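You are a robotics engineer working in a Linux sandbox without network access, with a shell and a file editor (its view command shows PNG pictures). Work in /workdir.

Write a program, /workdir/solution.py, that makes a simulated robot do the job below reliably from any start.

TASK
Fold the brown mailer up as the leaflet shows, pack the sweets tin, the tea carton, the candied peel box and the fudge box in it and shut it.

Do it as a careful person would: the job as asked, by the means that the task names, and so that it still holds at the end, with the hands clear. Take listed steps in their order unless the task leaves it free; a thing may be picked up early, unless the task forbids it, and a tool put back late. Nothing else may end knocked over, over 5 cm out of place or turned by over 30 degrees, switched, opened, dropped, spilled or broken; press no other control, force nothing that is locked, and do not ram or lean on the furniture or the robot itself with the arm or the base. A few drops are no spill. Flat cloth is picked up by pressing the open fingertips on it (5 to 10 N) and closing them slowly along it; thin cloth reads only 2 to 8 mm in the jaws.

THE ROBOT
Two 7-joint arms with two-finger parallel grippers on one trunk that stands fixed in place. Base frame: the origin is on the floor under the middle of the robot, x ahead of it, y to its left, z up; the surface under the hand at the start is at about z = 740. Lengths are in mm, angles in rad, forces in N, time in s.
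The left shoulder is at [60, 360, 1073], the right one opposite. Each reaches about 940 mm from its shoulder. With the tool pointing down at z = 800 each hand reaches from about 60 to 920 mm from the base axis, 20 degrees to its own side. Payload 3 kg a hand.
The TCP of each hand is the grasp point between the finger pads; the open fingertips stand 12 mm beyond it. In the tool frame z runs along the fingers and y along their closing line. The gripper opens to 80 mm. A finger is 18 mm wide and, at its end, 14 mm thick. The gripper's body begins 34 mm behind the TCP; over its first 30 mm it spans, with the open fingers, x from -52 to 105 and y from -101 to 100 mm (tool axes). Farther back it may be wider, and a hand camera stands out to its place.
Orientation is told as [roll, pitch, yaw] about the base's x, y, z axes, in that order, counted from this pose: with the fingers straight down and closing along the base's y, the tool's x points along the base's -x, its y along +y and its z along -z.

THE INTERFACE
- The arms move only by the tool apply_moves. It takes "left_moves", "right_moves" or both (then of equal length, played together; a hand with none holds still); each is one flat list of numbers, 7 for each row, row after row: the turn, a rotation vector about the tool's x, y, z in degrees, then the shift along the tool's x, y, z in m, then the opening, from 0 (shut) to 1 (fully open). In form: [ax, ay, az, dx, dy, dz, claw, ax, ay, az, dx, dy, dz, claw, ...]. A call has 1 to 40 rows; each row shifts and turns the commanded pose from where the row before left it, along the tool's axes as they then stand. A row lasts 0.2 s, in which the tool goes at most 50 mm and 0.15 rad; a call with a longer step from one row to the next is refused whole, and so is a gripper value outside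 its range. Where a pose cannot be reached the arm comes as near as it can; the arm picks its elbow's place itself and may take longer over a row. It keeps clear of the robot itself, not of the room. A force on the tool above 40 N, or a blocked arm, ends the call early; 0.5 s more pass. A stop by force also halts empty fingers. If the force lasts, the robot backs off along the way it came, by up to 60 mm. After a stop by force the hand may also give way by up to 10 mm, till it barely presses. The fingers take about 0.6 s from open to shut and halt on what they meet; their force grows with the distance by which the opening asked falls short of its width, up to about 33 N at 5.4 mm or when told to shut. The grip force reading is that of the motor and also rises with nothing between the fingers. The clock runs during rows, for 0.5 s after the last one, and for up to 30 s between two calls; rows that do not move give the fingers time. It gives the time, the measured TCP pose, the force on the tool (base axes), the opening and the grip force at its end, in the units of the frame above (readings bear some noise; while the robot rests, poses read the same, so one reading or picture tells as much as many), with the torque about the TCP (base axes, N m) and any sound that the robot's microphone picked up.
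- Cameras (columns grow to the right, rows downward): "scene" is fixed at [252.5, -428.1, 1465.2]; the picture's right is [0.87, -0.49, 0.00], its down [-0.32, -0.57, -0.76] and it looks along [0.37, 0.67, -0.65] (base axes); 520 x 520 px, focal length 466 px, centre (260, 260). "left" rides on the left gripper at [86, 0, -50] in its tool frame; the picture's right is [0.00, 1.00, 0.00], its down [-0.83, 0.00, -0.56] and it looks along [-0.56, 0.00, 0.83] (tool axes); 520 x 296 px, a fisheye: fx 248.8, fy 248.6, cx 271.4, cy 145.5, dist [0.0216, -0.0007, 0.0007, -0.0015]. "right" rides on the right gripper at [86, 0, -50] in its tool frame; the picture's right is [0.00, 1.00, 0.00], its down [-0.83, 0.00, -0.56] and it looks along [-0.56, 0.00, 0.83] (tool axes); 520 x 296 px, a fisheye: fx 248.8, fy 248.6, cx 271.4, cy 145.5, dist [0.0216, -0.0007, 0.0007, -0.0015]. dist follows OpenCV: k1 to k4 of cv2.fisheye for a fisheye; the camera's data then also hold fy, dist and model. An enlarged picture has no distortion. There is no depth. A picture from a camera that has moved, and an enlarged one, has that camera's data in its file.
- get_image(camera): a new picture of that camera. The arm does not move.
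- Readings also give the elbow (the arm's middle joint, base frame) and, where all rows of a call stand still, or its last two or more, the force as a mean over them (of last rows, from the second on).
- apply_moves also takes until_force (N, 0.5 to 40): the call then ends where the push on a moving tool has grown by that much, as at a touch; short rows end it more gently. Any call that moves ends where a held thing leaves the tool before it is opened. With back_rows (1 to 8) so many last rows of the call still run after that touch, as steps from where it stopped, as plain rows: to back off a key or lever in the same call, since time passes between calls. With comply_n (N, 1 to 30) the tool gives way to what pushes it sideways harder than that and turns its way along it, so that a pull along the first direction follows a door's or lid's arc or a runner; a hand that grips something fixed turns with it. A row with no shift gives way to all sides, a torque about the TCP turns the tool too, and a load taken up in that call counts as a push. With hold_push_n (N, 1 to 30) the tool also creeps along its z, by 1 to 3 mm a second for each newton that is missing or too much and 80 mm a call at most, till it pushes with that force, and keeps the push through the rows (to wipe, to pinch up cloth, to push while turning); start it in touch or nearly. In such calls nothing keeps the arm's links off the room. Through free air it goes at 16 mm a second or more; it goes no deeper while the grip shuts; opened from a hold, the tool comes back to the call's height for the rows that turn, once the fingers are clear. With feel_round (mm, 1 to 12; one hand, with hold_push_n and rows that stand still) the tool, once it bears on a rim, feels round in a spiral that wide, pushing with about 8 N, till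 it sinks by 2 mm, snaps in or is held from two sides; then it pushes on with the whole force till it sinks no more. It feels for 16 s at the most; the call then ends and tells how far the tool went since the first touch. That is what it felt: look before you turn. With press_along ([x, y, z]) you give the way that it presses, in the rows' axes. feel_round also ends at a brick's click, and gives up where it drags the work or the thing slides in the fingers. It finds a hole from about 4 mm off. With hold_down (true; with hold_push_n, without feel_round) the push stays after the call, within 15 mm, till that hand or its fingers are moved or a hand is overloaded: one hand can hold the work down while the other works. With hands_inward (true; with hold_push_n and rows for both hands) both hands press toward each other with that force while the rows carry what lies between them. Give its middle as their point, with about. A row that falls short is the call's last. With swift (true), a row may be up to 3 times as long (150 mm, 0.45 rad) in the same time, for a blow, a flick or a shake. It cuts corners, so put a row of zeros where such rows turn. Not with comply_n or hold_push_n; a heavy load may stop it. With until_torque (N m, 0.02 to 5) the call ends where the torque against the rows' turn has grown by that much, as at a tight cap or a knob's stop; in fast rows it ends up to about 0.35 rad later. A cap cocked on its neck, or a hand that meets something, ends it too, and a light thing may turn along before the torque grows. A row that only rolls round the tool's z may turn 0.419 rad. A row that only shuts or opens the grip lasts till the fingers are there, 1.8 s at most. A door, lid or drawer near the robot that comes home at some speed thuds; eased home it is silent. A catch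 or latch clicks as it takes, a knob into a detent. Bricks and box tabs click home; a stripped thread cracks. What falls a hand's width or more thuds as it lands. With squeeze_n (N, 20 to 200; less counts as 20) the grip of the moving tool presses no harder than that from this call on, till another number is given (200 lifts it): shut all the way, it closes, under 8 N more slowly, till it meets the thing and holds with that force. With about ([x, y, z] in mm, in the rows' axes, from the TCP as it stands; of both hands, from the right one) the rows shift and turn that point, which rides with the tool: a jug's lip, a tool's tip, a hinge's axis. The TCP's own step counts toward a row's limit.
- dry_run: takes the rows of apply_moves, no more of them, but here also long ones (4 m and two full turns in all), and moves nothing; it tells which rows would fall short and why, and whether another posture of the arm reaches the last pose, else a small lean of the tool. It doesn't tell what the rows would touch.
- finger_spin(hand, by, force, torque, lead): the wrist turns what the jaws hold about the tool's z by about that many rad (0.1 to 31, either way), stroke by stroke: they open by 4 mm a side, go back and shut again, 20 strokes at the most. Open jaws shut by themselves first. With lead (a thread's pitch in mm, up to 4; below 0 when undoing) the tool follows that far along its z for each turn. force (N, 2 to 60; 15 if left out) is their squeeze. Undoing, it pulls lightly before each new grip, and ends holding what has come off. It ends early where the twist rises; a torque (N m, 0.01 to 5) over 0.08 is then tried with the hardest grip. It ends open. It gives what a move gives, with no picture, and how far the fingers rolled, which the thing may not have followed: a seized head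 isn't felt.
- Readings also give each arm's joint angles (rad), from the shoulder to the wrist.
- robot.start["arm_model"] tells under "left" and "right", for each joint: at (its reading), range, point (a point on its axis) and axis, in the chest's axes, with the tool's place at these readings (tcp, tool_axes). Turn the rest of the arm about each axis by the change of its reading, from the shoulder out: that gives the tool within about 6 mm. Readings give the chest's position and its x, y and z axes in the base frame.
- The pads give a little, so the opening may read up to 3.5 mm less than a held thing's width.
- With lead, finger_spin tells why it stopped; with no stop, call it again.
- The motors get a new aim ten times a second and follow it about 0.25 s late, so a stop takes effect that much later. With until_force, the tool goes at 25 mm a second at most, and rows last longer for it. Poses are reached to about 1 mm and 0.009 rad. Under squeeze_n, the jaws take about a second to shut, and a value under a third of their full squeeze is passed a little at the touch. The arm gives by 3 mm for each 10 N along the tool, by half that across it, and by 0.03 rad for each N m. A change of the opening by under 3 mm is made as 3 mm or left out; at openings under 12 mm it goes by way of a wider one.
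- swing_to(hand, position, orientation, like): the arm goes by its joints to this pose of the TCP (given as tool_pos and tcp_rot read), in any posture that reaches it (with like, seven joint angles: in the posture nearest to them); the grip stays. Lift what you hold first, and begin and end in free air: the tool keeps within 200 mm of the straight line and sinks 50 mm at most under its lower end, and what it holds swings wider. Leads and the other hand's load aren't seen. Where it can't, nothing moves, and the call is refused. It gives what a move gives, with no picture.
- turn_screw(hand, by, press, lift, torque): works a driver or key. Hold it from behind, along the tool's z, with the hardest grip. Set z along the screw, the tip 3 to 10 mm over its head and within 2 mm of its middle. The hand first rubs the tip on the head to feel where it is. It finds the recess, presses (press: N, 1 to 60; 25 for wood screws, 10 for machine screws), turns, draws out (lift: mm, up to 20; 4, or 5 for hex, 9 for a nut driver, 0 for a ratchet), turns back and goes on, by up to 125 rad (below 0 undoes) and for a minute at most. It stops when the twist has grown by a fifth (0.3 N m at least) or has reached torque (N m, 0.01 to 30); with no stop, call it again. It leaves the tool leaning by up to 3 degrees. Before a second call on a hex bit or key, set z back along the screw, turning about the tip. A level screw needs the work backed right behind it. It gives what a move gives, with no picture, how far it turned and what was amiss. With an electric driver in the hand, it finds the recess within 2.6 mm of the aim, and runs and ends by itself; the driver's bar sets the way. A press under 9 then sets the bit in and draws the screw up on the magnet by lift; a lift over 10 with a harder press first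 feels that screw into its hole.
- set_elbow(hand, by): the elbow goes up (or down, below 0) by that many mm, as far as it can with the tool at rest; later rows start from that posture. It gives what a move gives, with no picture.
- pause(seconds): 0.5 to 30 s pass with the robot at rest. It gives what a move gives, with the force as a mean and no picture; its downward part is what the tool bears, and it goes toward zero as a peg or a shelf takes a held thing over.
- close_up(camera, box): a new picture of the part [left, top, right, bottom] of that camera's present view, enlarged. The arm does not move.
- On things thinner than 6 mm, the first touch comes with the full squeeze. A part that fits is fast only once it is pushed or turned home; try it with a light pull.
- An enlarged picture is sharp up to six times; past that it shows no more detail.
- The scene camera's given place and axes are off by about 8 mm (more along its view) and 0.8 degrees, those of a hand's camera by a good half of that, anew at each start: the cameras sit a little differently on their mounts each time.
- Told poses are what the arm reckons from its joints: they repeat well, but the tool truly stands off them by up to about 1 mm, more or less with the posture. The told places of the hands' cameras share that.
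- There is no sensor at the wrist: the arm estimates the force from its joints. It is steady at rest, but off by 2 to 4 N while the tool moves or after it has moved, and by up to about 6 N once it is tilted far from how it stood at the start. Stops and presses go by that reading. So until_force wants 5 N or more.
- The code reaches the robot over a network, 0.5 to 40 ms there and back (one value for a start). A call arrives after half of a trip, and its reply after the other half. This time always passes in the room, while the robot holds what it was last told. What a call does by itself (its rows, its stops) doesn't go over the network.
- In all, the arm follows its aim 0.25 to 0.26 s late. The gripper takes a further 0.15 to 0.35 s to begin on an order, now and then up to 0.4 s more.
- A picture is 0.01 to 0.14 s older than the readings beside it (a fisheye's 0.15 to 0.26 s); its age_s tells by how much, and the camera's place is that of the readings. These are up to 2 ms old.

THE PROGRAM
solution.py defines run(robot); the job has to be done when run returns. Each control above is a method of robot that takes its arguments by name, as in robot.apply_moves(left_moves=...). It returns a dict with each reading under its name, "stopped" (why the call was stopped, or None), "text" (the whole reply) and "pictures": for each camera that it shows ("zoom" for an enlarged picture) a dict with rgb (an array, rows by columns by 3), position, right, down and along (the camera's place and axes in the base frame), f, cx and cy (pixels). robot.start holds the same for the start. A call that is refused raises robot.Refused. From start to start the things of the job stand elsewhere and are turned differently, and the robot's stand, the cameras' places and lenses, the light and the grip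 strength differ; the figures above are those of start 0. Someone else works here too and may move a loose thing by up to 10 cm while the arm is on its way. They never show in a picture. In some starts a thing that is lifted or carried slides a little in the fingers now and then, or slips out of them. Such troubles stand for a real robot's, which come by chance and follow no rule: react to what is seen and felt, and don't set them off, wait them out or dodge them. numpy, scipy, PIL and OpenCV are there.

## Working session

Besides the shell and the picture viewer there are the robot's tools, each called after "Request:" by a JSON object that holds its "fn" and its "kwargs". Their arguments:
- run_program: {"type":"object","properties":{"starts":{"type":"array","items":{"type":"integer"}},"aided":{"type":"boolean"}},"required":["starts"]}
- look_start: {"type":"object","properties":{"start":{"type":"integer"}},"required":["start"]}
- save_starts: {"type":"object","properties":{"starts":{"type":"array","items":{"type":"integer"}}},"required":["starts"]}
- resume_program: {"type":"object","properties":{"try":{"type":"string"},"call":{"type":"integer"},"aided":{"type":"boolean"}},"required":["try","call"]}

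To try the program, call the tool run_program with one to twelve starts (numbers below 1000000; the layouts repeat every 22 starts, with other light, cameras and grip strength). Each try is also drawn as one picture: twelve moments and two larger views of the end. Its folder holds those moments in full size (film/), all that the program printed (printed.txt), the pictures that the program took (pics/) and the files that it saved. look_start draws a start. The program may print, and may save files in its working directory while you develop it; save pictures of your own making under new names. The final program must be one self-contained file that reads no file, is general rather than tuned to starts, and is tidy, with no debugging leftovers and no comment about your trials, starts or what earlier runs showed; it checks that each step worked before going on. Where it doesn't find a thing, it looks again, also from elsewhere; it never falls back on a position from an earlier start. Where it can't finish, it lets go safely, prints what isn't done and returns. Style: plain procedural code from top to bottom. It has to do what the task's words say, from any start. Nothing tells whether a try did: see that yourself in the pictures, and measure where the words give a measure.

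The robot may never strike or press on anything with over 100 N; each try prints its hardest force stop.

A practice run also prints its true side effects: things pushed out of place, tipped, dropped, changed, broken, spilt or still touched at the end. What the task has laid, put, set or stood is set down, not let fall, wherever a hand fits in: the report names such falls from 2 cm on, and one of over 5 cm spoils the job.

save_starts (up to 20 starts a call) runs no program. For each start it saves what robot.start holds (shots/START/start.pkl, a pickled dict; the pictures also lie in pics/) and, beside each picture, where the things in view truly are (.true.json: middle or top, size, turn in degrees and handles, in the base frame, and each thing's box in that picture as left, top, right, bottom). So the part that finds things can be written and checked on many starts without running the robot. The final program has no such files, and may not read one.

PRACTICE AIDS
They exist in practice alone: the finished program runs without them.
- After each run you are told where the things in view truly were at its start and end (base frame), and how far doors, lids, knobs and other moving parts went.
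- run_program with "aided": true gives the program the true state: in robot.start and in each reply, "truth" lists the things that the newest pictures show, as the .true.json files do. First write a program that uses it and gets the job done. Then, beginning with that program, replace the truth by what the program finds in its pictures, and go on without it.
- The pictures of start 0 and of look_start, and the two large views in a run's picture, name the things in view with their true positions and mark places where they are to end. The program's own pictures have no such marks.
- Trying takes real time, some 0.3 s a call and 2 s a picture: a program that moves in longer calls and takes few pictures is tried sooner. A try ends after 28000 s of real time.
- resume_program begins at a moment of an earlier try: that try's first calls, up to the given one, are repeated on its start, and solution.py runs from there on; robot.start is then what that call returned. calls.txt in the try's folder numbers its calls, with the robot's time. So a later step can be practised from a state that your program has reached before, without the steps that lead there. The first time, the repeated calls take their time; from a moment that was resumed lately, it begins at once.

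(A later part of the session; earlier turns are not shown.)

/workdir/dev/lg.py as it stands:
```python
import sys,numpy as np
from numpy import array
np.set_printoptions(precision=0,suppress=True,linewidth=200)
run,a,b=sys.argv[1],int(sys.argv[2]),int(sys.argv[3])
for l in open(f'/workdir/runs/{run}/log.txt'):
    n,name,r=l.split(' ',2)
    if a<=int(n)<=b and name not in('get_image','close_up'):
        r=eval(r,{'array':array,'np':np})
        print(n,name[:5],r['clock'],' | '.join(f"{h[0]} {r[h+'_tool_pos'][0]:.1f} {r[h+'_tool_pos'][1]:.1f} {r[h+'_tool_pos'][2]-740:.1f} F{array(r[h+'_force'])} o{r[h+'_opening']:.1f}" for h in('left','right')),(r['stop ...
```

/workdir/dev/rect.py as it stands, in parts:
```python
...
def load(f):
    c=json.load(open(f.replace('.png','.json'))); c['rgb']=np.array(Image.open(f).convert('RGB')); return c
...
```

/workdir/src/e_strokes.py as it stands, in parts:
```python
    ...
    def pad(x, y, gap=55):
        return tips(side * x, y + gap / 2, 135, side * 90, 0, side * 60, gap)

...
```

```bash
cd /workdir; python3 dev/lg.py 088_start12 373 440 | cut -c1-170; grep -v "^2 " runs/088_start12/looks.txt | tail -5; python3 - <<'E'
import pickle,numpy as np
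d=pickle.load(open('runs/088_start12/shots.pkl','rb'))
last={}
for s in d['shots']:
    if s['n']<320: continue
    for t in s['truth'] or []:
        if t['name'] in('fudge box','tea carton','sweets tin','candied peel box'):
            c=tuple(np.round(t['centre']).astype(int))+(round(t['yaw']),)
            if last.get(t['name'])!=c: print(s['n'],t['name'],c); last[t['name']]=c
E
```

```text
373 apply 631.0 l 461.6 -53.2 240.8 F[ 1. -1. -1.] o79.9 | r 861.3 -296.2 36.5 F[-2. -2.  1.] o0.0  
374 apply 633.1 l 461.5 -53.0 240.7 F[ 0. -1. -1.] o79.9 | r 862.0 -295.0 33.6 F[-3. -2.  6.] o0.0  
375 apply 639.6 l 461.6 -53.0 240.7 F[ 0. -1. -1.] o79.9 | r 659.1 -513.6 33.5 F[0. 0. 4.] o0.0  
376 apply 641.1 l 461.5 -53.2 240.7 F[ 0. -1. -1.] o79.9 | r 636.3 -553.2 112.8 F[-2. -3. -0.] o0.0  
377 swing 642.5 l 461.6 -53.0 240.7 F[ 0. -1. -1.] o79.9 | r 636.5 -553.0 112.8 F[-2. -3.  0.] o0.0  
378 apply 644.2 l 461.8 -53.3 240.5 F[ 1. -1. -1.] o79.9 | r 636.4 -552.8 353.6 F[-2. -1. -2.] o0.0  
379 swing 645.4 l 461.7 -52.8 240.7 F[ 1. -0. -1.] o79.9 | r 663.1 -513.3 271.5 F[-2. -1. -0.] o0.0  
380 apply 647.5 l 461.2 -53.0 240.8 F[ 1. -1. -1.] o79.9 | r 662.3 -513.1 112.1 F[-1. -1. -1.] o65.7  
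381 pause 648.5 l 461.6 -53.1 240.7 F[ 1. -1. -1.] o79.9 | r 662.4 -512.6 111.7 F[-1. -1. -1.] o65.7  
383 apply 652.0 l 461.6 -53.0 240.7 F[ 1. -1. -1.] o79.9 | r 662.9 -517.0 46.1 F[-1. -1.  2.] o65.7  
384 apply 653.5 l 461.6 -53.1 240.7 F[ 1. -1. -1.] o79.9 | r 662.2 -510.5 21.0 F[-1. -1.  2.] o65.7  
385 apply 654.8 l 461.6 -53.1 240.7 F[ 1. -1. -1.] o79.9 | r 662.3 -510.3 21.5 F[-1. -1.  2.] o43.1  
386 apply 657.9 l 461.7 -53.0 240.6 F[ 2. -0. -1.] o79.9 | r 636.8 -421.9 57.1 F[-2. -1. -0.] o43.1  
387 pause 658.9 l 461.6 -53.1 240.7 F[ 2. -0. -1.] o79.9 | r 636.5 -422.0 57.0 F[-2. -1. -0.] o43.1  
390 apply 661.1 l 461.8 -53.2 240.6 F[ 2. -1. -0.] o79.9 | r 544.1 -221.8 106.1 F[-1. -2. -1.] o43.1  
391 apply 664.4 l 461.6 -53.1 240.7 F[ 2. -1. -0.] o79.9 | r 544.4 -221.0 37.4 F[-0. -0.  2.] o43.1  
392 apply 665.9 l 461.7 -53.1 240.7 F[ 1. -1. -0.] o79.9 | r 544.2 -220.0 31.2 F[-1. -2. -0.] o43.1 stopped in row 5 (right hand): 
393 apply 667.2 l 461.6 -53.1 240.7 F[ 1. -1. -0.] o79.9 | r 544.7 -220.8 31.0 F[-1. -1.  0.] o49.1  
394 apply 668.5 l 461.8 -53.0 240.6 F[ 1. -0. -0.] o79.9 | r 528.3 -240.7 111.3 F[-1. -1. -1.] o49.1  
395 apply 670.0 l 461.5 -53.0 240.8 F[ 2. -0. -1.] o79.9 | r 623.7 -387.4 102.7 F[-1. -0.  1.] o49.1  
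396 swing 680.4 l 461.6 -53.2 240.7 F[ 2.  0. -2.] o79.9 | r 572.0 -491.6 241.0 F[-0.  0. -0.] o49.1  
397 apply 681.7 l 461.6 -53.0 240.7 F[ 2.  0. -2.] o79.9 | r 572.1 -491.6 241.1 F[-0.  0. -0.] o79.9  
398 apply 683.6 l 461.2 -52.8 481.1 F[ 1.  0. -1.] o79.9 | r 571.9 -491.6 241.2 F[-1. -0. -0.] o79.9  
399 swing 687.5 l 715.3 -6.0 112.7 F[0. 1. 0.] o79.9 | r 572.1 -491.7 241.0 F[-2. -1.  0.] o79.9  
400 apply 689.1 l 715.1 -6.2 112.6 F[0. 1. 0.] o0.0 | r 572.0 -491.7 241.0 F[-2. -1.  0.] o79.9  
401 pause 690.2 l 715.1 -6.2 112.6 F[0. 1. 0.] o0.0 | r 572.0 -491.7 241.0 F[-2. -1.  0.] o79.9  
403 apply 693.6 l 745.5 -0.8 56.4 F[1. 1. 0.] o0.0 | r 571.9 -491.7 241.1 F[-2. -1.  0.] o79.9  
404 apply 695.3 l 757.0 3.0 36.7 F[-1.  1.  1.] o0.0 | r 572.0 -491.7 241.1 F[-2. -1.  0.] o79.9  
405 apply 697.4 l 758.1 3.2 34.9 F[-1.  1.  4.] o0.0 | r 571.9 -491.6 241.1 F[-2. -1.  0.] o79.9  
406 apply 699.5 l 739.3 -74.2 35.0 F[2. 2. 4.] o0.0 | r 571.9 -491.6 241.2 F[-1. -0.  0.] o79.9  
407 apply 700.9 l 695.9 -85.5 112.7 F[ 1.  2. -1.] o0.0 | r 571.9 -491.6 241.1 F[-2. -1.  0.] o79.9  
408 apply 712.5 l 696.0 -85.4 272.7 F[1. 1. 0.] o0.0 | r 572.1 -491.7 241.0 F[-1. -0.  0.] o79.9  
409 swing 716.5 l 463.5 -54.1 320.9 F[ 1. -2.  0.] o0.0 | r 572.0 -491.6 241.0 F[-1. -0. -0.] o79.9  
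410 apply 718.4 l 463.9 -54.7 241.4 F[1. 1. 1.] o79.9 | r 571.7 -491.5 241.2 F[-1. -0. -0.] o79.9  
411 apply 720.2 l 464.1 -54.4 241.0 F[ 2.  1. -0.] o79.9 | r 572.1 -491.6 481.0 F[-1. -0. -2.] o79.9  
412 swing 725.8 l 464.1 -54.4 241.1 F[ 1.  2. -0.] o79.9 | r 726.9 -62.1 361.5 F[-3. -1. -0.] o79.9  
413 apply 728.1 l 463.8 -54.2 240.6 F[0. 0. 1.] o79.9 | r 726.7 -62.0 121.4 F[-0. -1. -0.] o0.0  
414 pause 729.1 l 464.0 -54.2 240.4 F[1. 0. 1.] o79.9 | r 726.7 -62.3 121.3 F[-0. -1. -0.] o0.0  
416 apply 732.5 l 464.0 -54.2 240.4 F[1. 0. 1.] o79.9 | r 744.0 -67.2 57.2 F[-2.  1.  2.] o0.0  
417 apply 734.2 l 464.0 -54.2 240.4 F[1. 0. 1.] o79.9 | r 748.3 -69.2 36.4 F[-1.  0.  1.] o0.0  
418 apply 736.3 l 463.8 -54.2 240.6 F[1. 0. 1.] o79.9 | r 748.5 -69.3 35.0 F[-4. -2.  8.] o0.0  
419 apply 737.8 l 463.9 -54.2 240.4 F[1. 1. 1.] o79.9 | r 710.5 -59.0 35.2 F[ 4. -1.  7.] o0.0  
420 apply 738.5 l 463.9 -54.2 240.5 F[1. 0. 1.] o79.9 | r 710.5 -59.0 35.2 F[ 4. -1.  7.] o0.0  
421 apply 739.2 l 463.9 -54.2 240.5 F[1. 1. 1.] o79.9 | r 710.5 -59.0 35.2 F[ 4. -1.  7.] o0.0  
422 apply 740.6 l 457.3 -28.4 295.2 F[ 0.  0. -1.] o79.9 | r 710.3 -59.0 35.2 F[ 3. -2.  8.] o0.0  
423 swing 742.0 l 463.6 -53.6 320.9 F[ 1. -1. -1.] o79.9 | r 710.3 -59.0 35.2 F[ 3. -1.  8.] o0.0  
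424 apply 743.1 l 463.8 -54.9 241.1 F[1. 1. 1.] o79.9 | r 710.0 -58.9 35.1 F[ 2. -2.  8.] o0.0  
425 apply 744.4 l 457.2 -28.6 294.4 F[ 2. -1.  0.] o79.9 | r 709.9 -58.9 35.1 F[ 3. -2.  7.] o0.0  
426 apply 745.7 l 457.3 -28.8 294.2 F[ 2. -0.  1.] o79.9 | r 697.7 -52.1 89.8 F[-0. -1. -2.] o0.0  
427 apply 747.1 l 457.3 -28.2 375.3 F[ 3.  0. -0.] o79.9 | r 697.9 -52.0 89.7 F[-1. -1. -2.] o0.0  
428 swing 748.0 l 463.4 -54.1 400.6 F[ 1.  0. -1.] o79.9 | r 697.8 -52.1 89.9 F[-1. -1. -1.] o0.0  
429 apply 749.3 l 464.0 -54.5 323.1 F[1. 0. 1.] o79.9 | r 697.8 -52.2 89.9 F[-0. -1. -1.] o0.0  
430 apply 750.1 l 464.1 -54.4 323.2 F[1. 0. 1.] o79.9 | r 697.8 -52.1 89.9 F[-1. -1. -1.] o0.0  
431 apply 750.8 l 464.1 -54.4 323.2 F[1. 0. 1.] o79.9 | r 697.8 -52.1 89.9 F[-1. -1. -1.] o0.0  
432 apply 752.2 l 463.3 -53.4 403.1 F[ 2. -2.  0.] o79.9 | r 697.9 -52.1 89.8 F[-0. -1. -1.] o0.0  
433 swing 752.9 l 463.9 -54.2 401.0 F[ 1. -1.  1.] o79.9 | r 697.8 -52.1 89.9 F[-0. -1. -1.] o0.0  
434 apply 754.2 l 464.2 -53.9 323.2 F[ 2. -0. -0.] o79.9 | r 697.8 -52.1 89.9 F[ 0. -1. -1.] o0.0  
435 apply 755.0 l 464.3 -53.8 323.3 F[ 2. -0. -0.] o79.9 | r 697.8 -52.1 89.9 F[ 0. -1. -1.] o0.0  
436 apply 755.7 l 464.3 -53.8 323.3 F[ 2. -0. -0.] o79.9 | r 697.8 -52.1 89.9 F[-0. -1. -1.] o0.0  
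437 apply 757.1 l 463.9 -53.9 403.6 F[ 2.  1. -0.] o79.9 | r 697.9 -52.1 89.8 F[ 0. -1. -1.] o0.0  
438 swing 757.8 l 464.0 -54.0 400.8 F[1. 0. 0.] o79.9 | r 697.8 -52.1 89.9 F[ 0. -2. -1.] o0.0  
439 apply 759.1 l 463.7 -54.5 323.5 F[1. 1. 0.] o79.9 | r 697.8 -52.1 89.9 F[ 0. -1. -1.] o0.0  
440 apply 759.9 l 463.8 -54.4 323.7 F[1. 1. 0.] o79.9 | r 697.8 -52.1 89.9 F[ 0. -1. -1.] o0.0  
3 [258 t=424] q0.56 (564.2,-246.8,-61.3) fw=84 lfe=79 rfe=92 bw=77 lbe=72 rbe=76 l=-6 c0  | off 0.0,2.5,-0.3
3 [293 t=485] q0.64 (561.9,-247.4,-61.4) fw=87 lfe=90 rfe=93 bw=87 lbe=90 rbe=77 low=90 lwt=80 liw=100 c2  | off -1.3,2.9,-0.4
3 [323 t=537] q0.70 (562.6,-247.7,-61.3) fw=89 lfe=90 rfe=90 bw=90 lbe=90 rbe=90 low=90 lwt=80 liw=100 row=90 rwt=80 riw=100 c2  | off -0.8,3.4,-0.3
3 [343 t=567] q0.71 (562.6,-247.7,-61.4) fw=89 lfe=90 rfe=90 bw=90 lbe=90 rbe=90 low=90 lwt=80 liw=100 row=90 rwt=80 riw=100 c2  | off -0.8,3.4,-0.4
3 [498 t=826] q0.53 (578.9,-251.7,-62.9) fw=89 lfe=90 rfe=90 bw=90 lbe=90 rbe=90 low=90 lwt=80 liw=100 row=90 rwt=80 riw=100 c2  | off -0.6,19.3,0.1 t!-31
321 sweets tin (np.int64(700), np.int64(-66), np.int64(750), 157)
321 tea carton (np.int64(766), np.int64(4), np.int64(750), -50)
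321 candied peel box (np.int64(863), np.int64(-293), np.int64(749), 97)
321 fudge box (np.int64(846), np.int64(-113), np.int64(750), -148)
341 sweets tin (np.int64(700), np.int64(-66), np.int64(750), 156)
357 sweets tin (np.int64(459), np.int64(-87), np.int64(787), -151)
371 sweets tin (np.int64(577), np.int64(-276), np.int64(753), -150)
382 candied peel box (np.int64(659), np.int64(-512), np.int64(749), 97)
388 candied peel box (np.int64(637), np.int64(-423), np.int64(785), 29)
402 sweets tin (np.int64(577), np.int64(-275), np.int64(753), -150)
402 candied peel box (np.int64(545), np.int64(-220), np.int64(752), 30)
415 tea carton (np.int64(747), np.int64(-73), np.int64(750), -50)
483 tea carton (np.int64(707), np.int64(-62), np.int64(750), -50)
496 sweets tin (np.int64(579), np.int64(-287), np.int64(753), -152)
496 candied peel box (np.int64(547), np.int64(-230), np.int64(752), 29)
496 fudge box (np.int64(630), np.int64(-18), np.int64(10), 177)
```

```bash
cd /workdir; ls runs/088_start12/film; ls runs/088_start12/pics | tail -30; python3 - <<'E'
import pickle,numpy as np,cv2
d=pickle.load(open('runs/088_start12/shots.pkl','rb'))
ims=[]
for s in d['shots']:
    if s['n'] in (329,341,343,346,371,402,415,483):
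        im=cv2.resize(s['picture']['rgb'],(520,296)).copy()
        cv2.putText(im,f"{s['n']} {s['camera']}",(5,20),0,0.7,(255,0,0),2)
        ims.append(im); print(s['n'],[(t['name'],t['centre']) for t in s['truth'] if 'fudge' in t['name']])
while len(ims)%2: ims.append(ims[0]*0)
cv2.imwrite('pics/a.png',np.vstack([np.hstack(ims[i:i+2]) for i in range(0,len(ims),2)])[...,::-1])
E
```

```text
00_0s.png
01_39s.png
02_67s.png
03_111s.png
04_142s.png
05_200s.png
06_250s.png
07_356s.png
08_441s.png
09_615s.png
10_720s.png
11_833s.png
390_left.json
390_left.png
396_left.json
396_left.png
402_left.json
402_left.png
403_right.json
403_right.png
417_right.json
417_right.png
429_right.json
429_right.png
435_left.json
435_left.png
436_right.json
436_right.png
450_left.json
450_left.png
464_right.json
464_right.png
534_right.json
534_right.png
547_left.json
547_left.png
548_right.json
548_right.png
549_zoom.json
549_zoom.png
553_left.json
553_left.png
329 [('fudge box', [846.0, -113.0, 750.0])]
341 [('fudge box', [846.0, -113.0, 750.0])]
343 [('fudge box', [846.0, -113.0, 750.0])]
346 [('fudge box', [846.0, -113.0, 750.0])]
371 [('fudge box', [846.0, -113.0, 750.0])]
402 [('fudge box', [846.0, -113.0, 750.0])]
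415 [('fudge box', [846.0, -113.0, 750.0])]
483 [('fudge box', [846.0, -113.0, 750.0])]
```

View /workdir/pics/a.png

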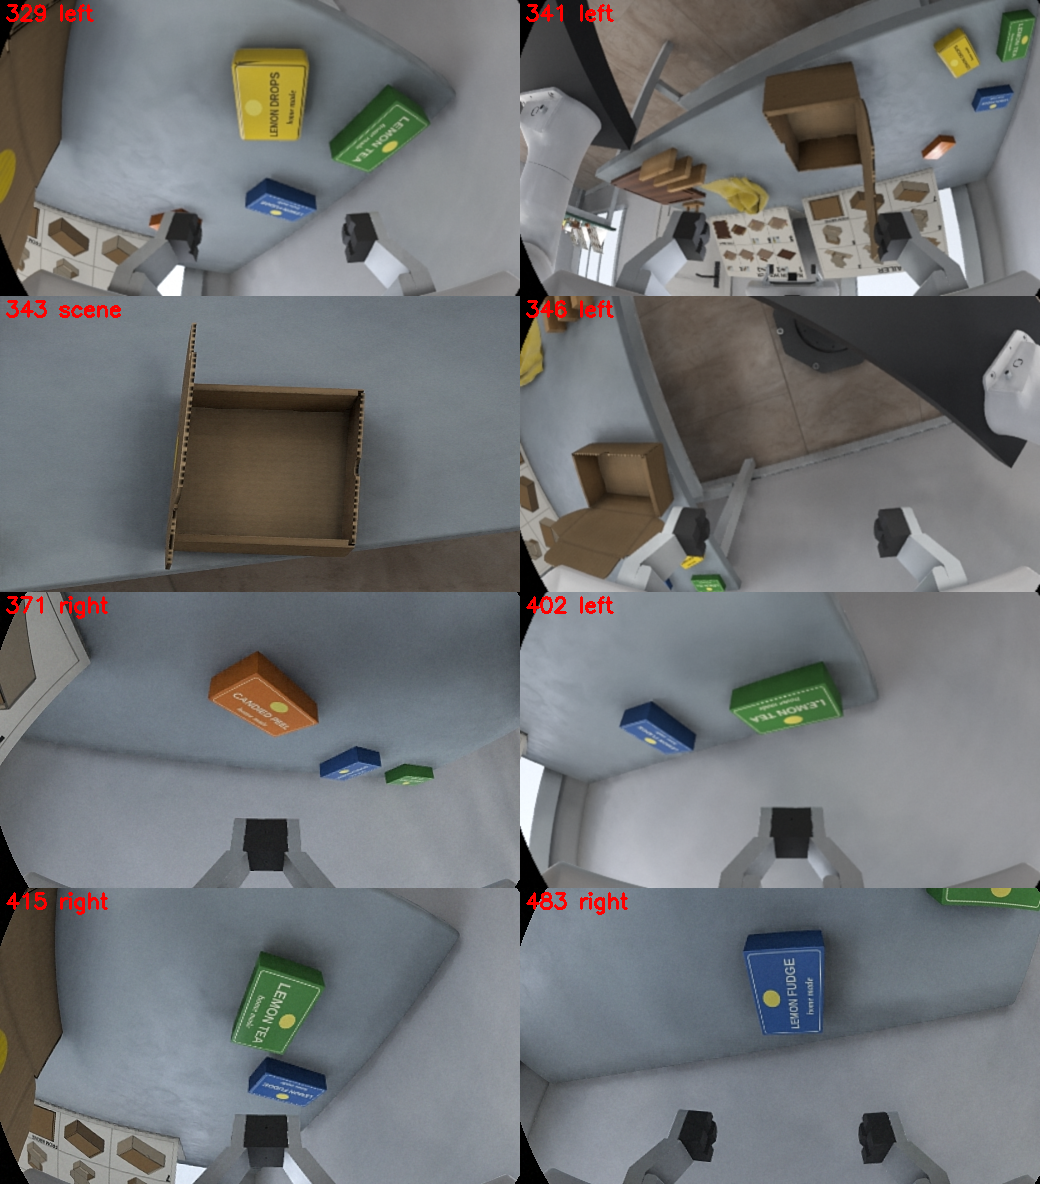

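```bash
cd /workdir; python3 dev/lg.py 088_start12 476 500 | cut -c1-190; sed -n 415,423p runs/088_start12/calls.txt | cut -c1-250; grep -E "^(418|419|420|422) " runs/088_start12/log.txt | python3 -c "
import sys,numpy as np
from numpy import array
for l in sys.stdin:
    n,name,r=l.split(' ',2); r=eval(r,{'array':array,'np':np})
    print(n,[ (h,np.round(r[h+'_joint angles'],2).tolist(), np.round(r[h+'_elbow']).tolist()) for h in('left','right')])
"; python3 - <<'E'
import pickle,numpy as np
d=pickle.load(open('runs/088_start12/shots.pkl','rb'))
print(np.array(d['start']['arm_model']['right']['range']).round(2).tolist())
E
```

```text
476 apply 795.1 l 463.7 -54.5 323.2 F[ 3. -0.  2.] o79.9 | r 697.9 -52.1 89.9 F[-1. -2.  0.] o0.0  
477 apply 796.6 l 464.3 -53.7 403.0 F[ 2. -0.  0.] o79.9 | r 698.0 -52.1 89.7 F[-1. -1.  0.] o0.0  
478 swing 797.3 l 463.7 -53.8 401.1 F[ 2. -0.  1.] o79.9 | r 697.8 -52.1 89.9 F[-1. -2.  0.] o0.0  
479 apply 798.6 l 463.5 -54.4 323.0 F[1. 1. 2.] o79.9 | r 697.8 -52.1 89.9 F[-1. -2.  0.] o0.0  
480 swing 801.6 l 463.7 -54.3 323.0 F[2. 1. 1.] o79.9 | r 843.4 -112.3 192.2 F[-2.  0. -2.] o0.0  
481 apply 803.3 l 463.4 -54.3 323.2 F[2. 1. 2.] o79.9 | r 843.6 -112.1 111.9 F[-2. -2.  0.] o66.1  
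482 pause 804.3 l 463.7 -54.2 323.0 F[2. 1. 1.] o79.9 | r 843.6 -112.2 111.3 F[-2. -2.  0.] o66.1  
484 apply 807.7 l 463.6 -54.2 323.1 F[2. 1. 1.] o79.9 | r 841.2 -113.9 45.8 F[-2. -0.  2.] o66.1  
485 apply 809.2 l 463.6 -54.3 323.1 F[2. 1. 1.] o79.9 | r 846.9 -110.0 22.3 F[-3. -0.  2.] o66.1  
486 apply 811.0 l 463.6 -54.2 323.1 F[2. 1. 1.] o79.9 | r 847.1 -110.4 22.4 F[-3. -0.  2.] o43.3  
487 apply 813.9 l 463.6 -54.5 323.1 F[1. 0. 0.] o79.9 | r 623.1 -0.3 56.7 F[ 0.  2. -0.] o43.1  
488 apply 817.0 l 463.4 -53.9 323.3 F[1. 0. 0.] o79.9 | r 623.1 0.5 22.9 F[-1. -1.  0.] o43.1  
489 apply 818.4 l 463.4 -53.9 323.3 F[1. 0. 0.] o79.9 | r 623.4 0.7 23.7 F[-2. -1.  0.] o50.1  thud
490 apply 819.2 l 463.8 -54.0 323.1 F[0. 0. 0.] o79.9 | r 617.0 -5.1 44.1 F[-1. -0. -1.] o50.1  
491 apply 820.0 l 463.7 -54.0 323.1 F[0. 0. 0.] o79.9 | r 616.9 -4.7 44.1 F[-1. -0. -1.] o50.1  
492 apply 821.8 l 464.5 -54.8 403.3 F[1. 1. 1.] o79.9 | r 617.0 -4.8 44.1 F[-2. -1. -0.] o50.1  
493 swing 823.2 l 463.8 -54.0 400.4 F[ 1. -0.  2.] o79.9 | r 617.0 -4.8 44.1 F[-2. -1. -0.] o50.1  
494 apply 824.5 l 463.9 -54.8 323.4 F[ 0.  0. -0.] o79.9 | r 617.0 -4.8 44.1 F[-2. -1. -0.] o50.1  
495 pause 825.8 l 464.0 -54.6 323.4 F[ 0.  0. -0.] o79.9 | r 617.0 -4.7 44.2 F[-2. -1. -0.] o50.1  
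499 apply 827.4 l 464.7 -54.2 404.3 F[2. 0. 1.] o79.9 | r 616.8 -4.6 44.2 F[-2. -1.  1.] o50.1  
500 swing 830.7 l 316.0 -15.5 311.2 F[ 2. -0.  2.] o79.9 | r 617.0 -4.7 44.1 F[-2. -1.  0.] o50.1  
415 729.1 s get_image
416 732.5 s apply_moves
417 734.2 s apply_moves
418 736.3 s apply_moves
419 737.8 s apply_moves
420 738.5 s apply_moves
421 739.2 s apply_moves
422 740.6 s apply_moves
423 742.0 s swing_to
418 [('left', [0.21, 0.11, 0.59, 2.33, 0.49, 0.36, -0.97], [151.0, 294.0, 1380.0]), ('right', [-0.28, 1.42, 1.16, 1.31, -1.53, 1.21, 1.55], [386.0, -376.0, 1087.0])]
419 [('left', [0.21, 0.11, 0.59, 2.34, 0.49, 0.36, -0.97], [151.0, 294.0, 1380.0]), ('right', [-0.34, 1.39, 1.17, 1.47, -1.56, 1.21, 1.66], [384.0, -394.0, 1100.0])]
420 [('left', [0.21, 0.11, 0.59, 2.34, 0.49, 0.36, -0.97], [151.0, 294.0, 1380.0]), ('right', [-0.34, 1.39, 1.17, 1.47, -1.56, 1.21, 1.66], [384.0, -394.0, 1099.0])]
422 [('left', [0.18, -0.08, 0.57, 2.36, 0.58, 0.53, -1.03], [96.0, 308.0, 1393.0]), ('right', [-0.34, 1.39, 1.17, 1.47, -1.56, 1.21, 1.66], [384.0, -394.0, 1100.0])]
[[-2.86, 2.86], [-1.73, 1.73], [-2.86, 2.86], [0.1, 3.04], [-2.86, 2.86], [-0.58, 3.12], [-3.65, 2.08]]
```

View /workdir/runs/088_start13/film.png

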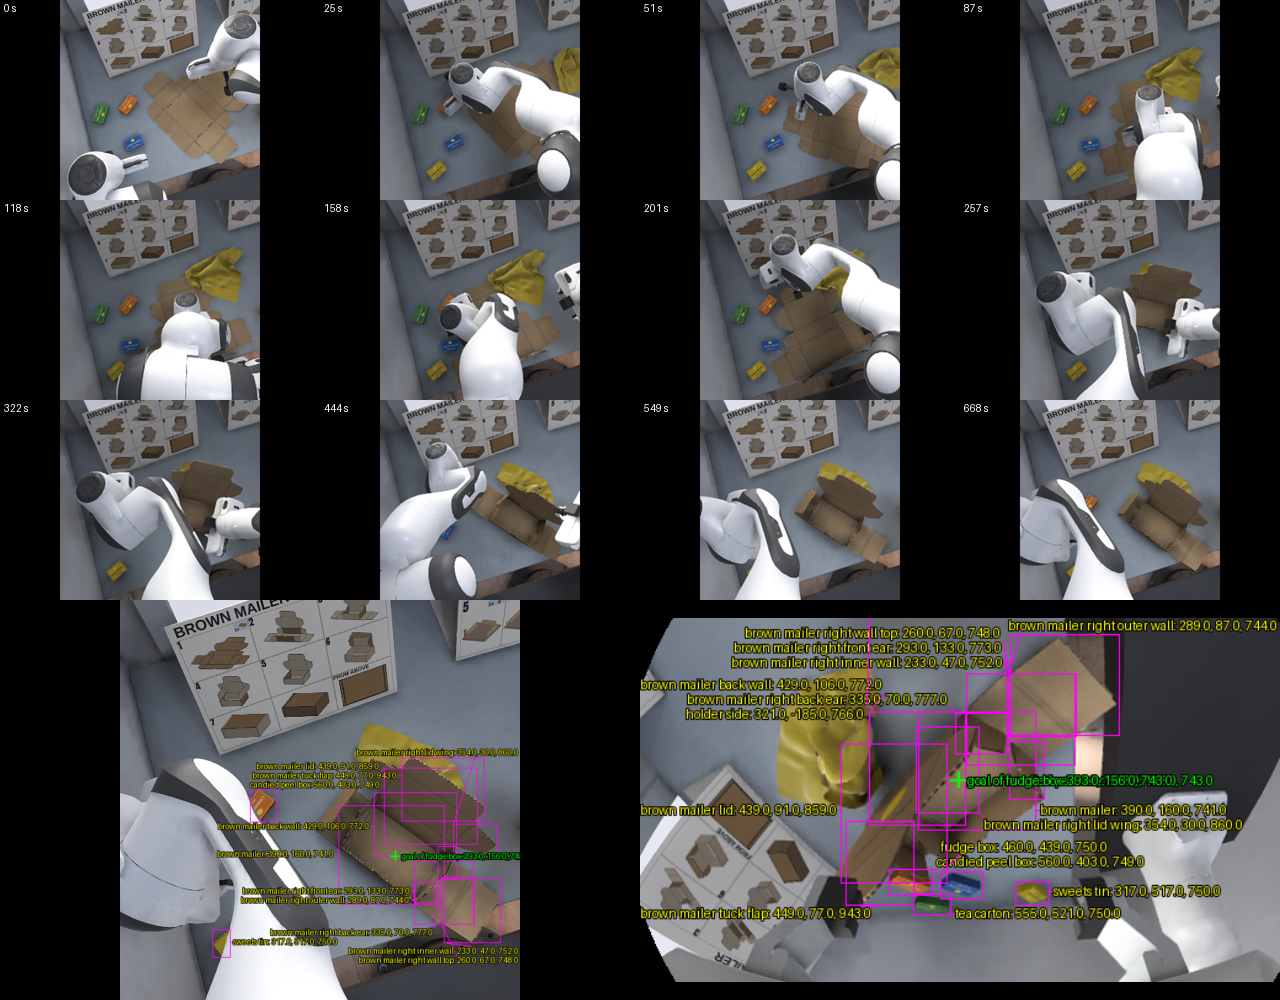

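```bash
cd /workdir; python3 dev/lg.py 088_start13 130 140 | cut -c1-190;  python3 dev/lg.py 088_start13 244 278 | cut -c1-190; cat dev/p4.py
```

```text
130 apply 214.8 l 317.2 257.0 65.2 F[4. 0. 2.] o0.0 | r 341.6 29.1 14.8 F[-3. -3. 12.] o80.0  
131 pause 219.4 l 316.7 257.0 64.8 F[ 4. -0.  0.] o0.0 | r 341.6 29.1 14.8 F[-4. -3. 12.] o80.0  
132 apply 222.7 l 446.8 274.7 221.3 F[ 0.  0. -2.] o0.0 | r 341.6 29.3 14.8 F[-4. -2. 12.] o80.0  
133 apply 223.8 l 446.7 275.2 301.6 F[ 1.  0. -1.] o0.0 | r 341.5 29.5 14.9 F[-3. -2. 12.] o80.0  
134 apply 225.0 l 447.1 275.0 301.1 F[ 1.  1. -1.] o0.0 | r 341.0 28.3 94.4 F[ 1. -1. -0.] o80.0  
135 swing 226.9 l 447.0 274.8 301.2 F[ 0.  1. -0.] o0.0 | r 304.7 -0.1 272.0 F[-1. -0.  0.] o80.0  
136 apply 228.3 l 447.1 274.9 381.4 F[ 0.  0. -2.] o0.0 | r 304.9 0.1 271.8 F[-1. -0.  1.] o80.0  
137 swing 232.7 l 393.0 283.8 402.3 F[ 1.  5. -1.] o0.0 | r 304.6 1.2 271.8 F[ 1.  0. -0.] o80.0 stopped (left hand): the arm w 
138 pause 233.7 l 392.9 283.8 402.2 F[ 1.  5. -1.] o0.0 | r 304.6 1.2 271.8 F[ 1.  0. -0.] o80.0  
245 swing 421.1 l 446.7 410.8 271.6 F[ 1.  2. -0.] o80.0 | r 459.3 10.9 263.9 F[-1.  1.  1.] o80.0  
246 apply 422.2 l 446.7 410.8 271.6 F[ 1.  2. -0.] o80.0 | r 459.2 11.0 264.0 F[-1.  1.  1.] o70.0  
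247 pause 423.3 l 446.7 410.8 271.6 F[ 1.  2. -0.] o80.0 | r 459.2 11.0 264.0 F[-1.  1.  1.] o70.0  
250 apply 424.4 l 446.5 410.5 271.7 F[ 1.  1. -0.] o80.0 | r 472.2 34.0 210.0 F[-0.  0.  1.] o70.0  
251 apply 426.6 l 446.7 410.8 271.6 F[2. 2. 0.] o80.0 | r 443.2 67.2 222.0 F[ 0. -0. -0.] o2.7  
252 apply 428.1 l 446.7 410.8 271.6 F[ 1.  1. -0.] o80.0 | r 419.6 93.5 224.2 F[-0. -1.  4.] o2.7  
253 swing 430.6 l 405.1 289.8 121.7 F[2. 2. 1.] o80.0 | r 419.7 93.4 224.2 F[0. 1. 6.] o2.7  
254 apply 432.4 l 405.1 289.8 121.8 F[2. 2. 1.] o0.0 | r 419.7 93.5 224.1 F[-0.  0.  6.] o2.9  
255 apply 433.3 l 408.3 285.1 63.5 F[1. 2. 1.] o0.0 | r 420.0 93.7 224.2 F[2. 1. 6.] o2.9  
256 apply 434.9 l 426.2 266.0 64.3 F[-1.  2. -2.] o0.0 | r 420.0 93.6 224.2 F[1. 2. 6.] o2.7  
257 pause 436.4 l 425.8 266.2 63.8 F[-0.  2. -1.] o0.0 | r 420.1 93.7 224.2 F[1. 2. 6.] o2.7  
258 apply 437.7 l 405.0 289.6 122.1 F[ 1.  2. -1.] o0.0 | r 420.1 93.8 224.2 F[2. 2. 6.] o2.7  
259 swing 440.3 l 590.9 330.7 316.9 F[ 1.  0. -1.] o0.0 | r 420.1 93.7 224.2 F[2. 1. 4.] o2.9  
260 apply 441.8 l 591.3 330.8 157.1 F[1. 1. 0.] o0.0 | r 420.0 93.6 224.2 F[2. 1. 5.] o2.9  
261 apply 443.0 l 591.1 331.0 156.7 F[ 1.  2. -1.] o0.0 | r 367.6 45.7 227.3 F[3. 3. 5.] o2.9  
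262 apply 444.3 l 585.9 326.8 76.8 F[1. 2. 1.] o0.0 | r 367.2 45.6 227.3 F[2. 2. 5.] o2.9  
263 apply 445.2 l 576.1 318.6 77.9 F[4. 4. 0.] o0.0 | r 366.8 45.5 227.4 F[-2.  1.  8.] o2.9  
264 apply 447.4 l 560.0 303.7 74.3 F[4. 6. 1.] o0.0 | r 419.0 91.4 226.3 F[-5. -5. 11.] o2.9  
265 apply 449.9 l 510.4 259.5 122.4 F[2. 2. 2.] o43.6 | r 420.0 92.6 223.3 F[ 0. -0.  3.] o2.9  
266 apply 452.8 l 476.8 229.0 85.7 F[1. 0. 3.] o52.5 | r 419.9 92.6 223.3 F[-1. -1.  4.] o2.9  
267 apply 455.3 l 479.3 231.2 39.9 F[ 0. -0.  4.] o43.0 | r 420.0 92.8 223.3 F[ 0. -0.  4.] o2.9  
268 apply 457.3 l 478.2 230.2 41.4 F[-1.  1.  2.] o15.8 | r 420.8 93.2 223.6 F[1. 1. 1.] o2.9  
269 apply 458.6 l 477.8 229.9 40.5 F[-2.  0.  0.] o31.9 | r 420.1 92.9 223.2 F[-2.  1.  5.] o2.9  
270 apply 460.0 l 469.4 223.1 99.0 F[ 0.  1. -0.] o31.6 | r 420.5 93.3 223.3 F[2. 0. 4.] o2.9  
271 apply 461.7 l 469.7 223.0 98.9 F[ 0.  1. -0.] o31.6 | r 420.5 93.2 223.2 F[1. 0. 0.] o18.8  
272 apply 463.1 l 469.7 223.0 98.9 F[-0.  1. -0.] o31.6 | r 400.1 76.0 276.3 F[ 0.  0. -0.] o18.8  
273 swing 467.4 l 438.6 422.1 240.7 F[ 2.  3. -2.] o31.6 | r 400.1 76.4 276.2 F[-1. -0. -0.] o18.8  
274 apply 469.1 l 438.8 421.6 240.8 F[ 3.  3. -1.] o79.8 | r 400.1 76.3 276.2 F[-1. -0. -0.] o18.8  
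275 swing 471.9 l 438.8 421.6 240.8 F[ 2.  4. -2.] o79.8 | r 335.7 -19.9 271.8 F[-1.  0.  0.] o18.8  
276 apply 473.7 l 438.8 421.6 240.8 F[ 2.  4. -2.] o79.8 | r 335.5 -19.8 271.9 F[-1.  1.  1.] o80.0  
277 pause 474.7 l 438.8 421.6 240.8 F[ 2.  4. -2.] o79.8 | r 335.5 -19.8 271.8 F[-1.  1.  1.] o80.0  
import sys; args=sys.argv[1:]; sys.argv=sys.argv[:1]; __name__='x'
exec(open('/workdir/dev/p2.py').read())
i=int(args[0]); V=setup(i); s0=dict(S.mailer)
print(spot(S.mailer),'table',S.table[:2,3],heading(S.table),{k:spot(v) for k,v in S.goods.items()})
ah=outlook(0)
def costs(k,w):
    step,st,_=ah[k]; st=put(st,w); out=[]
    for h in step.hands:
        out.append([(hand[0],round(float(brushing(spot(st),p)),1),round(float(ease(hand,p,st,False)),1)) for hand,p in legs(step.strokes(h,st)).values()])
    return round(float(in_the_way(spot(st),outline(st),12)),1),out
for w in eval(args[1]):
    print(w)
    for k in eval(args[2]): print('  ',k,costs(k,np.array(w,float)))
save([cv2.resize(picture([s0]+[put(ah[2][1],w) for w in eval(args[1])]),None,fx=2.5,fy=2.5,interpolation=cv2.INTER_NEAREST),V[[v.camera for v in V].index('scene')].picture['rgb']],2)
```

```bash
cd /workdir; python3 - <<'E'
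import pickle,numpy as np,cv2
ims=[]
for run in ('088_start13','088_start16'):
    d=pickle.load(open(f'runs/{run}/shots.pkl','rb'))
    last=None
    for s in d['shots']:
        for t in s['truth'] or []:
            if 'napkin' in t['name'] and 'linen' in t['name']:
                c=tuple(np.round(t['centre']).astype(int).tolist())
                if c!=last: print(run,s['n'],c,t.get('size'),t.get('yaw')); last=c
    k=0
    for s in d['shots']:
        if s['n']<(56 if run.endswith('13') else 35) and s['camera']=='right':
            im=cv2.resize(s['picture']['rgb'],(520,296)).copy()
            cv2.putText(im,f"{run[-2:]} {s['n']} {s['camera']}",(5,20),0,0.7,(255,0,0),2)
            ims.append(im)
print(len(ims))
while len(ims)%3: ims.append(ims[0]*0)
cv2.imwrite('pics/a.png',np.vstack([np.hstack(ims[i:i+3]) for i in range(0,len(ims),3)])[...,::-1])
E
```

```text
10
```

View /workdir/pics/a.png

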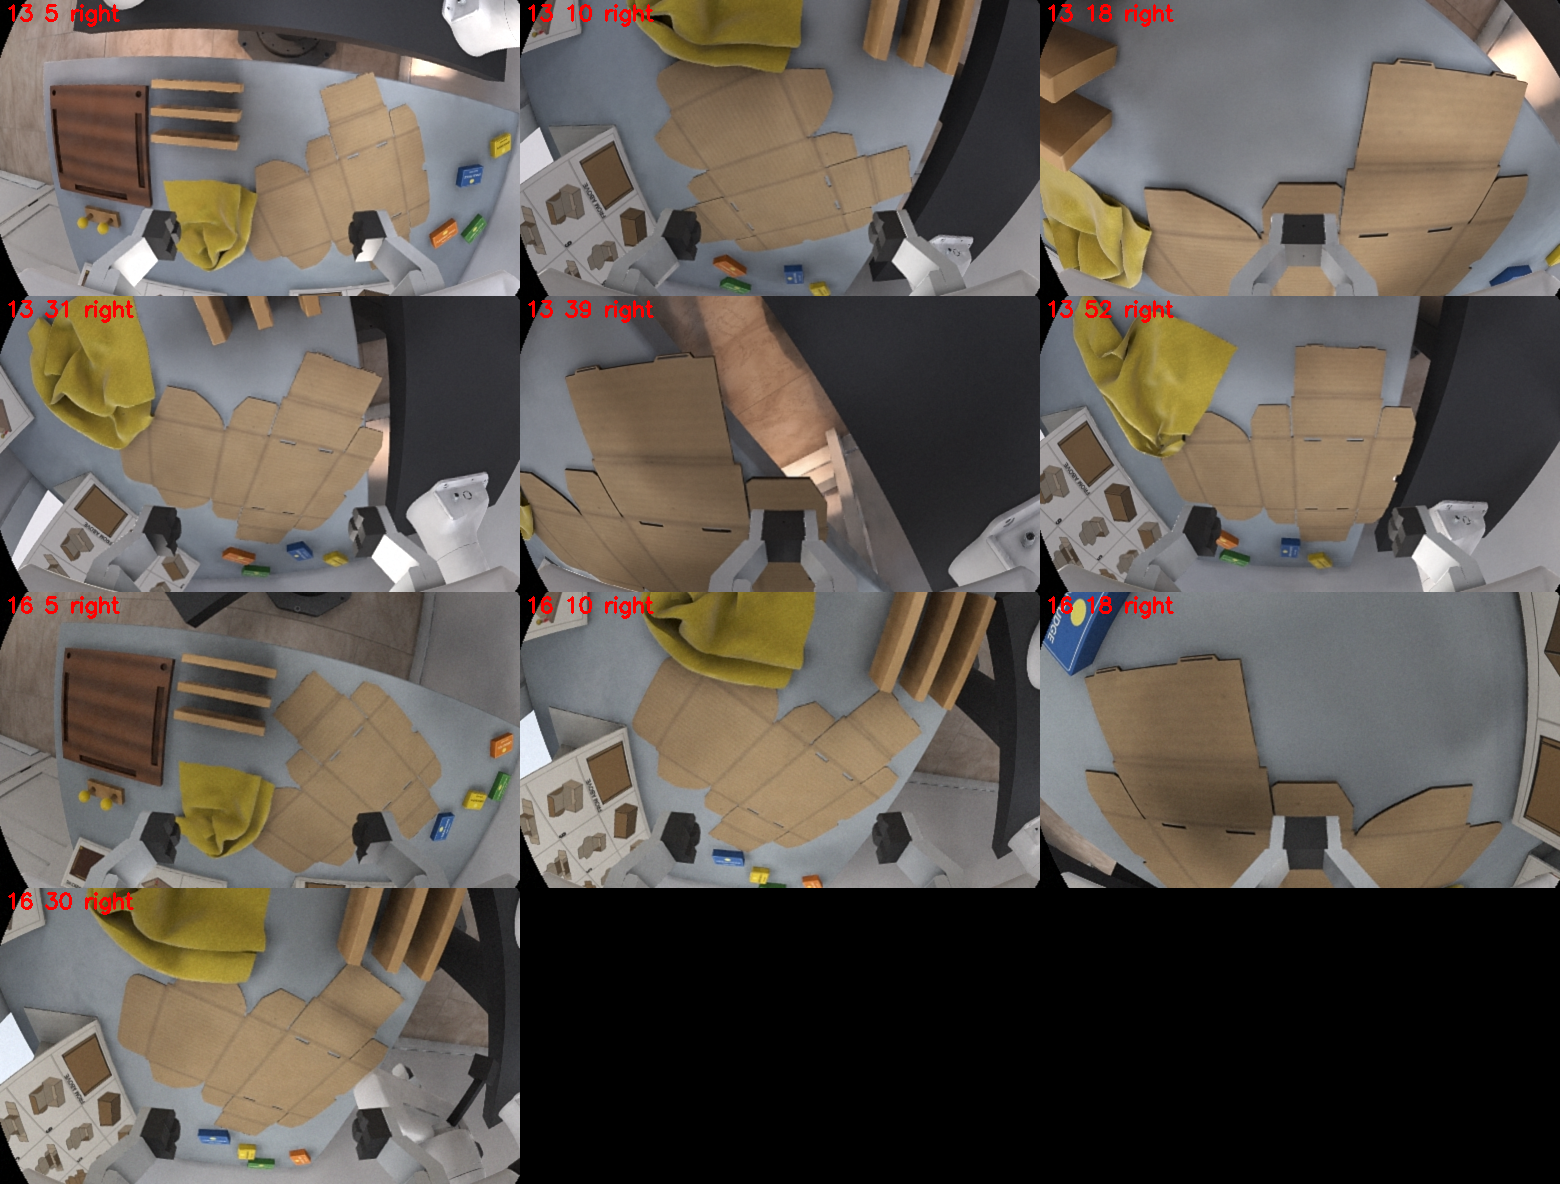

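```bash
cd /workdir; cat runs/088_start7/printed.txt | cut -c1-150 | head -30; tail -22 runs/088_start13/looks.txt | head -8 | cut -c1-200; python3 dev/lg.py 088_start12 232 250 | cut -c1-150
```

```text
[11] survey (670.9,104.1,20.1)   | off -0.1,-3.0,0.1 {'swe': (491, 432, 136), 'tea': (797, 496, 19), 'can': (629, 458, 147), 'fud': (759, 396, 94)}
--0@11 [32] q0.79 [607.  89. -14.]   | off 1.9,-2.5,-0.1
[53] q0.65 [511. 127. -90.]   | off 1.3,0.1,-0.5
[79] q0.63 86    | off 1.5,-0.0,-0.1
--1@79 [101] q0.61 20    | off 1.2,-2.2,-0.1 tilt 18
--2@101 [124] q0.65 78    | off 3.2,1.2,-0.2
--3@124 [150] q0.54 76 87    | off 2.9,0.9,-0.2
--4@150 [175] q0.56 77 81    | off 3.6,1.5,0.1
--5@175 [210] q0.70 90  c2  | off 3.3,0.9,0.1
--6@210 [240] q0.65 81  c2  | off 2.5,3.7,0.3 row!90
--7@240 --8@324 [341] q0.64 [516. -11. -90.]   | off 2.3,1.5,-0.2 row!90
[366] q0.56 99    | off 1.7,3.0,-0.2
--9@366 [391] q0.55 91    | off 2.2,3.6,0.1
--10@391 [410] q0.60 53    | off 1.4,1.9,0.1
--11@410 [432] q0.53 86    | off 1.9,1.2,-0.3 row!90
The mailer is folded, packed and shut.
real 1859 cpu 78 clock 749.3
2 [100 t=158] q0.59 (314.9,226.6,-82.4) fw=86 lfe=-18 rfe=-16 c0  | off 0.4,-0.2,-0.4
3 [118 t=186] q0.68 (313.7,226.4,-82.1) fw=85 lfe=-18 rfe=-15 bw=18 c0  | off 1.3,-2.5,-0.1 tilt 18
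2 [122 t=193] q0.68 (313.4,226.0,-82.3) fw=88 lfe=-18 rfe=-15 bw=16 c0  | off 1.6,-2.9,-0.3 tilt 18
3 [141 t=234] q0.74 (311.7,227.7,-80.7) fw=86 lfe=-17 rfe=-16 bw=78 c0  | off 0.3,-0.4,0.3
2 [146 t=246] q0.62 (309.8,227.9,-80.8) fw=86 lfe=-15 rfe=-17 bw=80 lbe=-3 rbe=3 l=-3 c0  | off -0.3,-2.2,0.2
3 [159 t=264] q0.73 (431.9,148.1,-120.7) fw=85 lfe=-16 rfe=-15 bw=75 lbe=-3 c0  | off -0.1,-0.1,0.3
2 [163 t=268] q0.72 (430.4,146.2,-120.9) fw=82 lfe=-14 rfe=-14 bw=75 lbe=-4 c0  | off 2.3,-0.4,0.1
3 [185 t=310] q0.75 (437.4,144.9,-122.5) fw=79 lfe=87 rfe=-15 bw=73 lbe=79 c0  | off 0.4,-0.5,-0.5
232 apply 384.9 l 445.1 -236.6 121.6 F[ 2.  0. -0.] o0.0 | r 640.6 -263.3 224.1 F[ 0. -1.  5.] o2.7  
233 apply 385.9 l 448.8 -234.7 64.5 F[ 0. -0.  1.] o0.0 | r 640.6 -263.4 224.1 F[ 0. -1.  5.] o2.7  
234 apply 387.4 l 471.5 -221.1 63.5 F[-1. -1. -1.] o0.0 | r 640.7 -263.5 224.0 F[ 0. -1.  4.] o2.7  
235 pause 388.9 l 471.8 -221.1 63.6 F[-1. -1. -1.] o0.0 | r 640.8 -263.6 224.0 F[ 0. -1.  4.] o2.7  
236 apply 390.0 l 444.6 -236.8 121.4 F[ 2. -0. -1.] o0.0 | r 640.8 -263.6 224.0 F[ 0. -1.  4.] o2.7  
237 swing 392.1 l 443.2 -46.2 157.3 F[ 1. -2. -0.] o0.0 | r 640.8 -263.4 224.0 F[ 0. -2.  4.] o2.7  
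238 apply 393.4 l 443.3 -47.0 156.8 F[ 1. -0.  0.] o0.0 | r 676.0 -324.7 225.7 F[-2. -0. -1.] o2.7  
239 apply 394.8 l 445.0 -52.2 76.5 F[0. 0. 1.] o0.0 | r 675.7 -324.4 226.0 F[-2. -0. -1.] o2.7  
240 apply 395.6 l 452.8 -64.2 76.9 F[1. 0. 1.] o0.0 | r 675.8 -324.4 226.0 F[-2.  0. -1.] o2.7  
241 apply 397.8 l 463.8 -83.1 72.7 F[0. 0. 2.] o0.0 | r 641.0 -263.2 226.1 F[ 1. -4.  6.] o2.7  
242 apply 400.3 l 496.4 -139.9 122.1 F[1. 2. 0.] o44.0 | r 641.0 -263.4 225.8 F[ 1. -4.  5.] o2.7  
243 apply 403.1 l 518.5 -178.7 85.4 F[0. 1. 2.] o52.4 | r 641.2 -263.5 225.4 F[ 1. -4.  5.] o2.7  
244 apply 405.6 l 519.0 -181.0 57.1 F[-2. -0. 29.] o43.3 | r 640.0 -263.4 225.2 F[-0. -4.  4.] o2.7  
245 apply 407.5 l 519.2 -179.7 49.2 F[-3.  4. 16.] o4.3 | r 641.4 -265.1 225.8 F[ 1. -6.  4.] o2.7  
246 apply 409.6 l 518.4 -179.7 50.2 F[-0. -0.  0.] o20.4 | r 640.7 -263.5 224.6 F[-0. -3.  2.] o2.7  
247 apply 410.9 l 521.5 -184.6 100.2 F[2. 1. 1.] o20.4 | r 640.7 -263.4 224.5 F[-0. -3.  2.] o2.7  
248 apply 412.1 l 521.5 -184.5 99.6 F[2. 1. 1.] o20.4 | r 640.7 -263.0 222.6 F[-1. -1. -0.] o18.6  
249 apply 413.4 l 521.5 -184.6 99.7 F[1. 1. 1.] o20.4 | r 651.8 -285.5 277.1 F[-1. -2. -0.] o18.6  
250 apply 414.5 l 521.6 -184.0 178.9 F[ 0. -1. -0.] o20.4 | r 651.9 -285.4 276.6 F[-1. -2.  0.] o18.6  
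```

```bash
cd /workdir; python3 - <<'E'
import pickle,numpy as np,cv2
ims=[]
d=pickle.load(open('runs/088_start13/shots.pkl','rb'))
for s in d['shots']:
    if s['n'] in (242,243,244,278,279,280):
        im=s['picture']['rgb']; im=cv2.resize(im,(520,520*im.shape[0]//im.shape[1]))[:400]; im=np.pad(im,((0,400-len(im)),(0,0),(0,0)))
        cv2.putText(im,f"{s['n']} {s['camera']}",(5,20),0,0.7,(255,0,0),2)
        ims.append(im)
        if s['n']in(244,280): print([(t['name'][13:],t['now']) for t in s['truth'] if 'now' in t])
while len(ims)%3: ims.append(ims[0]*0)
cv2.imwrite('pics/a.png',np.vstack([np.hstack(ims[i:i+3]) for i in range(0,len(ims),3)])[...,::-1])
E
```

```text
[('right lid wing', -0.0), ('tuck flap', 0.7), ('lid', -0.3), ('right back ear', 74.5), ('right front ear', 81.2), ('right inner wall', 0.2), ('right wall top', -0.2), ('left front ear', 85.8), ('right outer wall', 0.1)]
[('right lid wing', -0.0), ('tuck flap', 0.2), ('lid', 1.3), ('right back ear', 74.3), ('left inner wall', 55.1), ('left wall top', 52.3), ('left front ear', 85.9), ('right inner wall', 0.2), ('right wall top', 0.0), ('right front ear', 80.7)]
```

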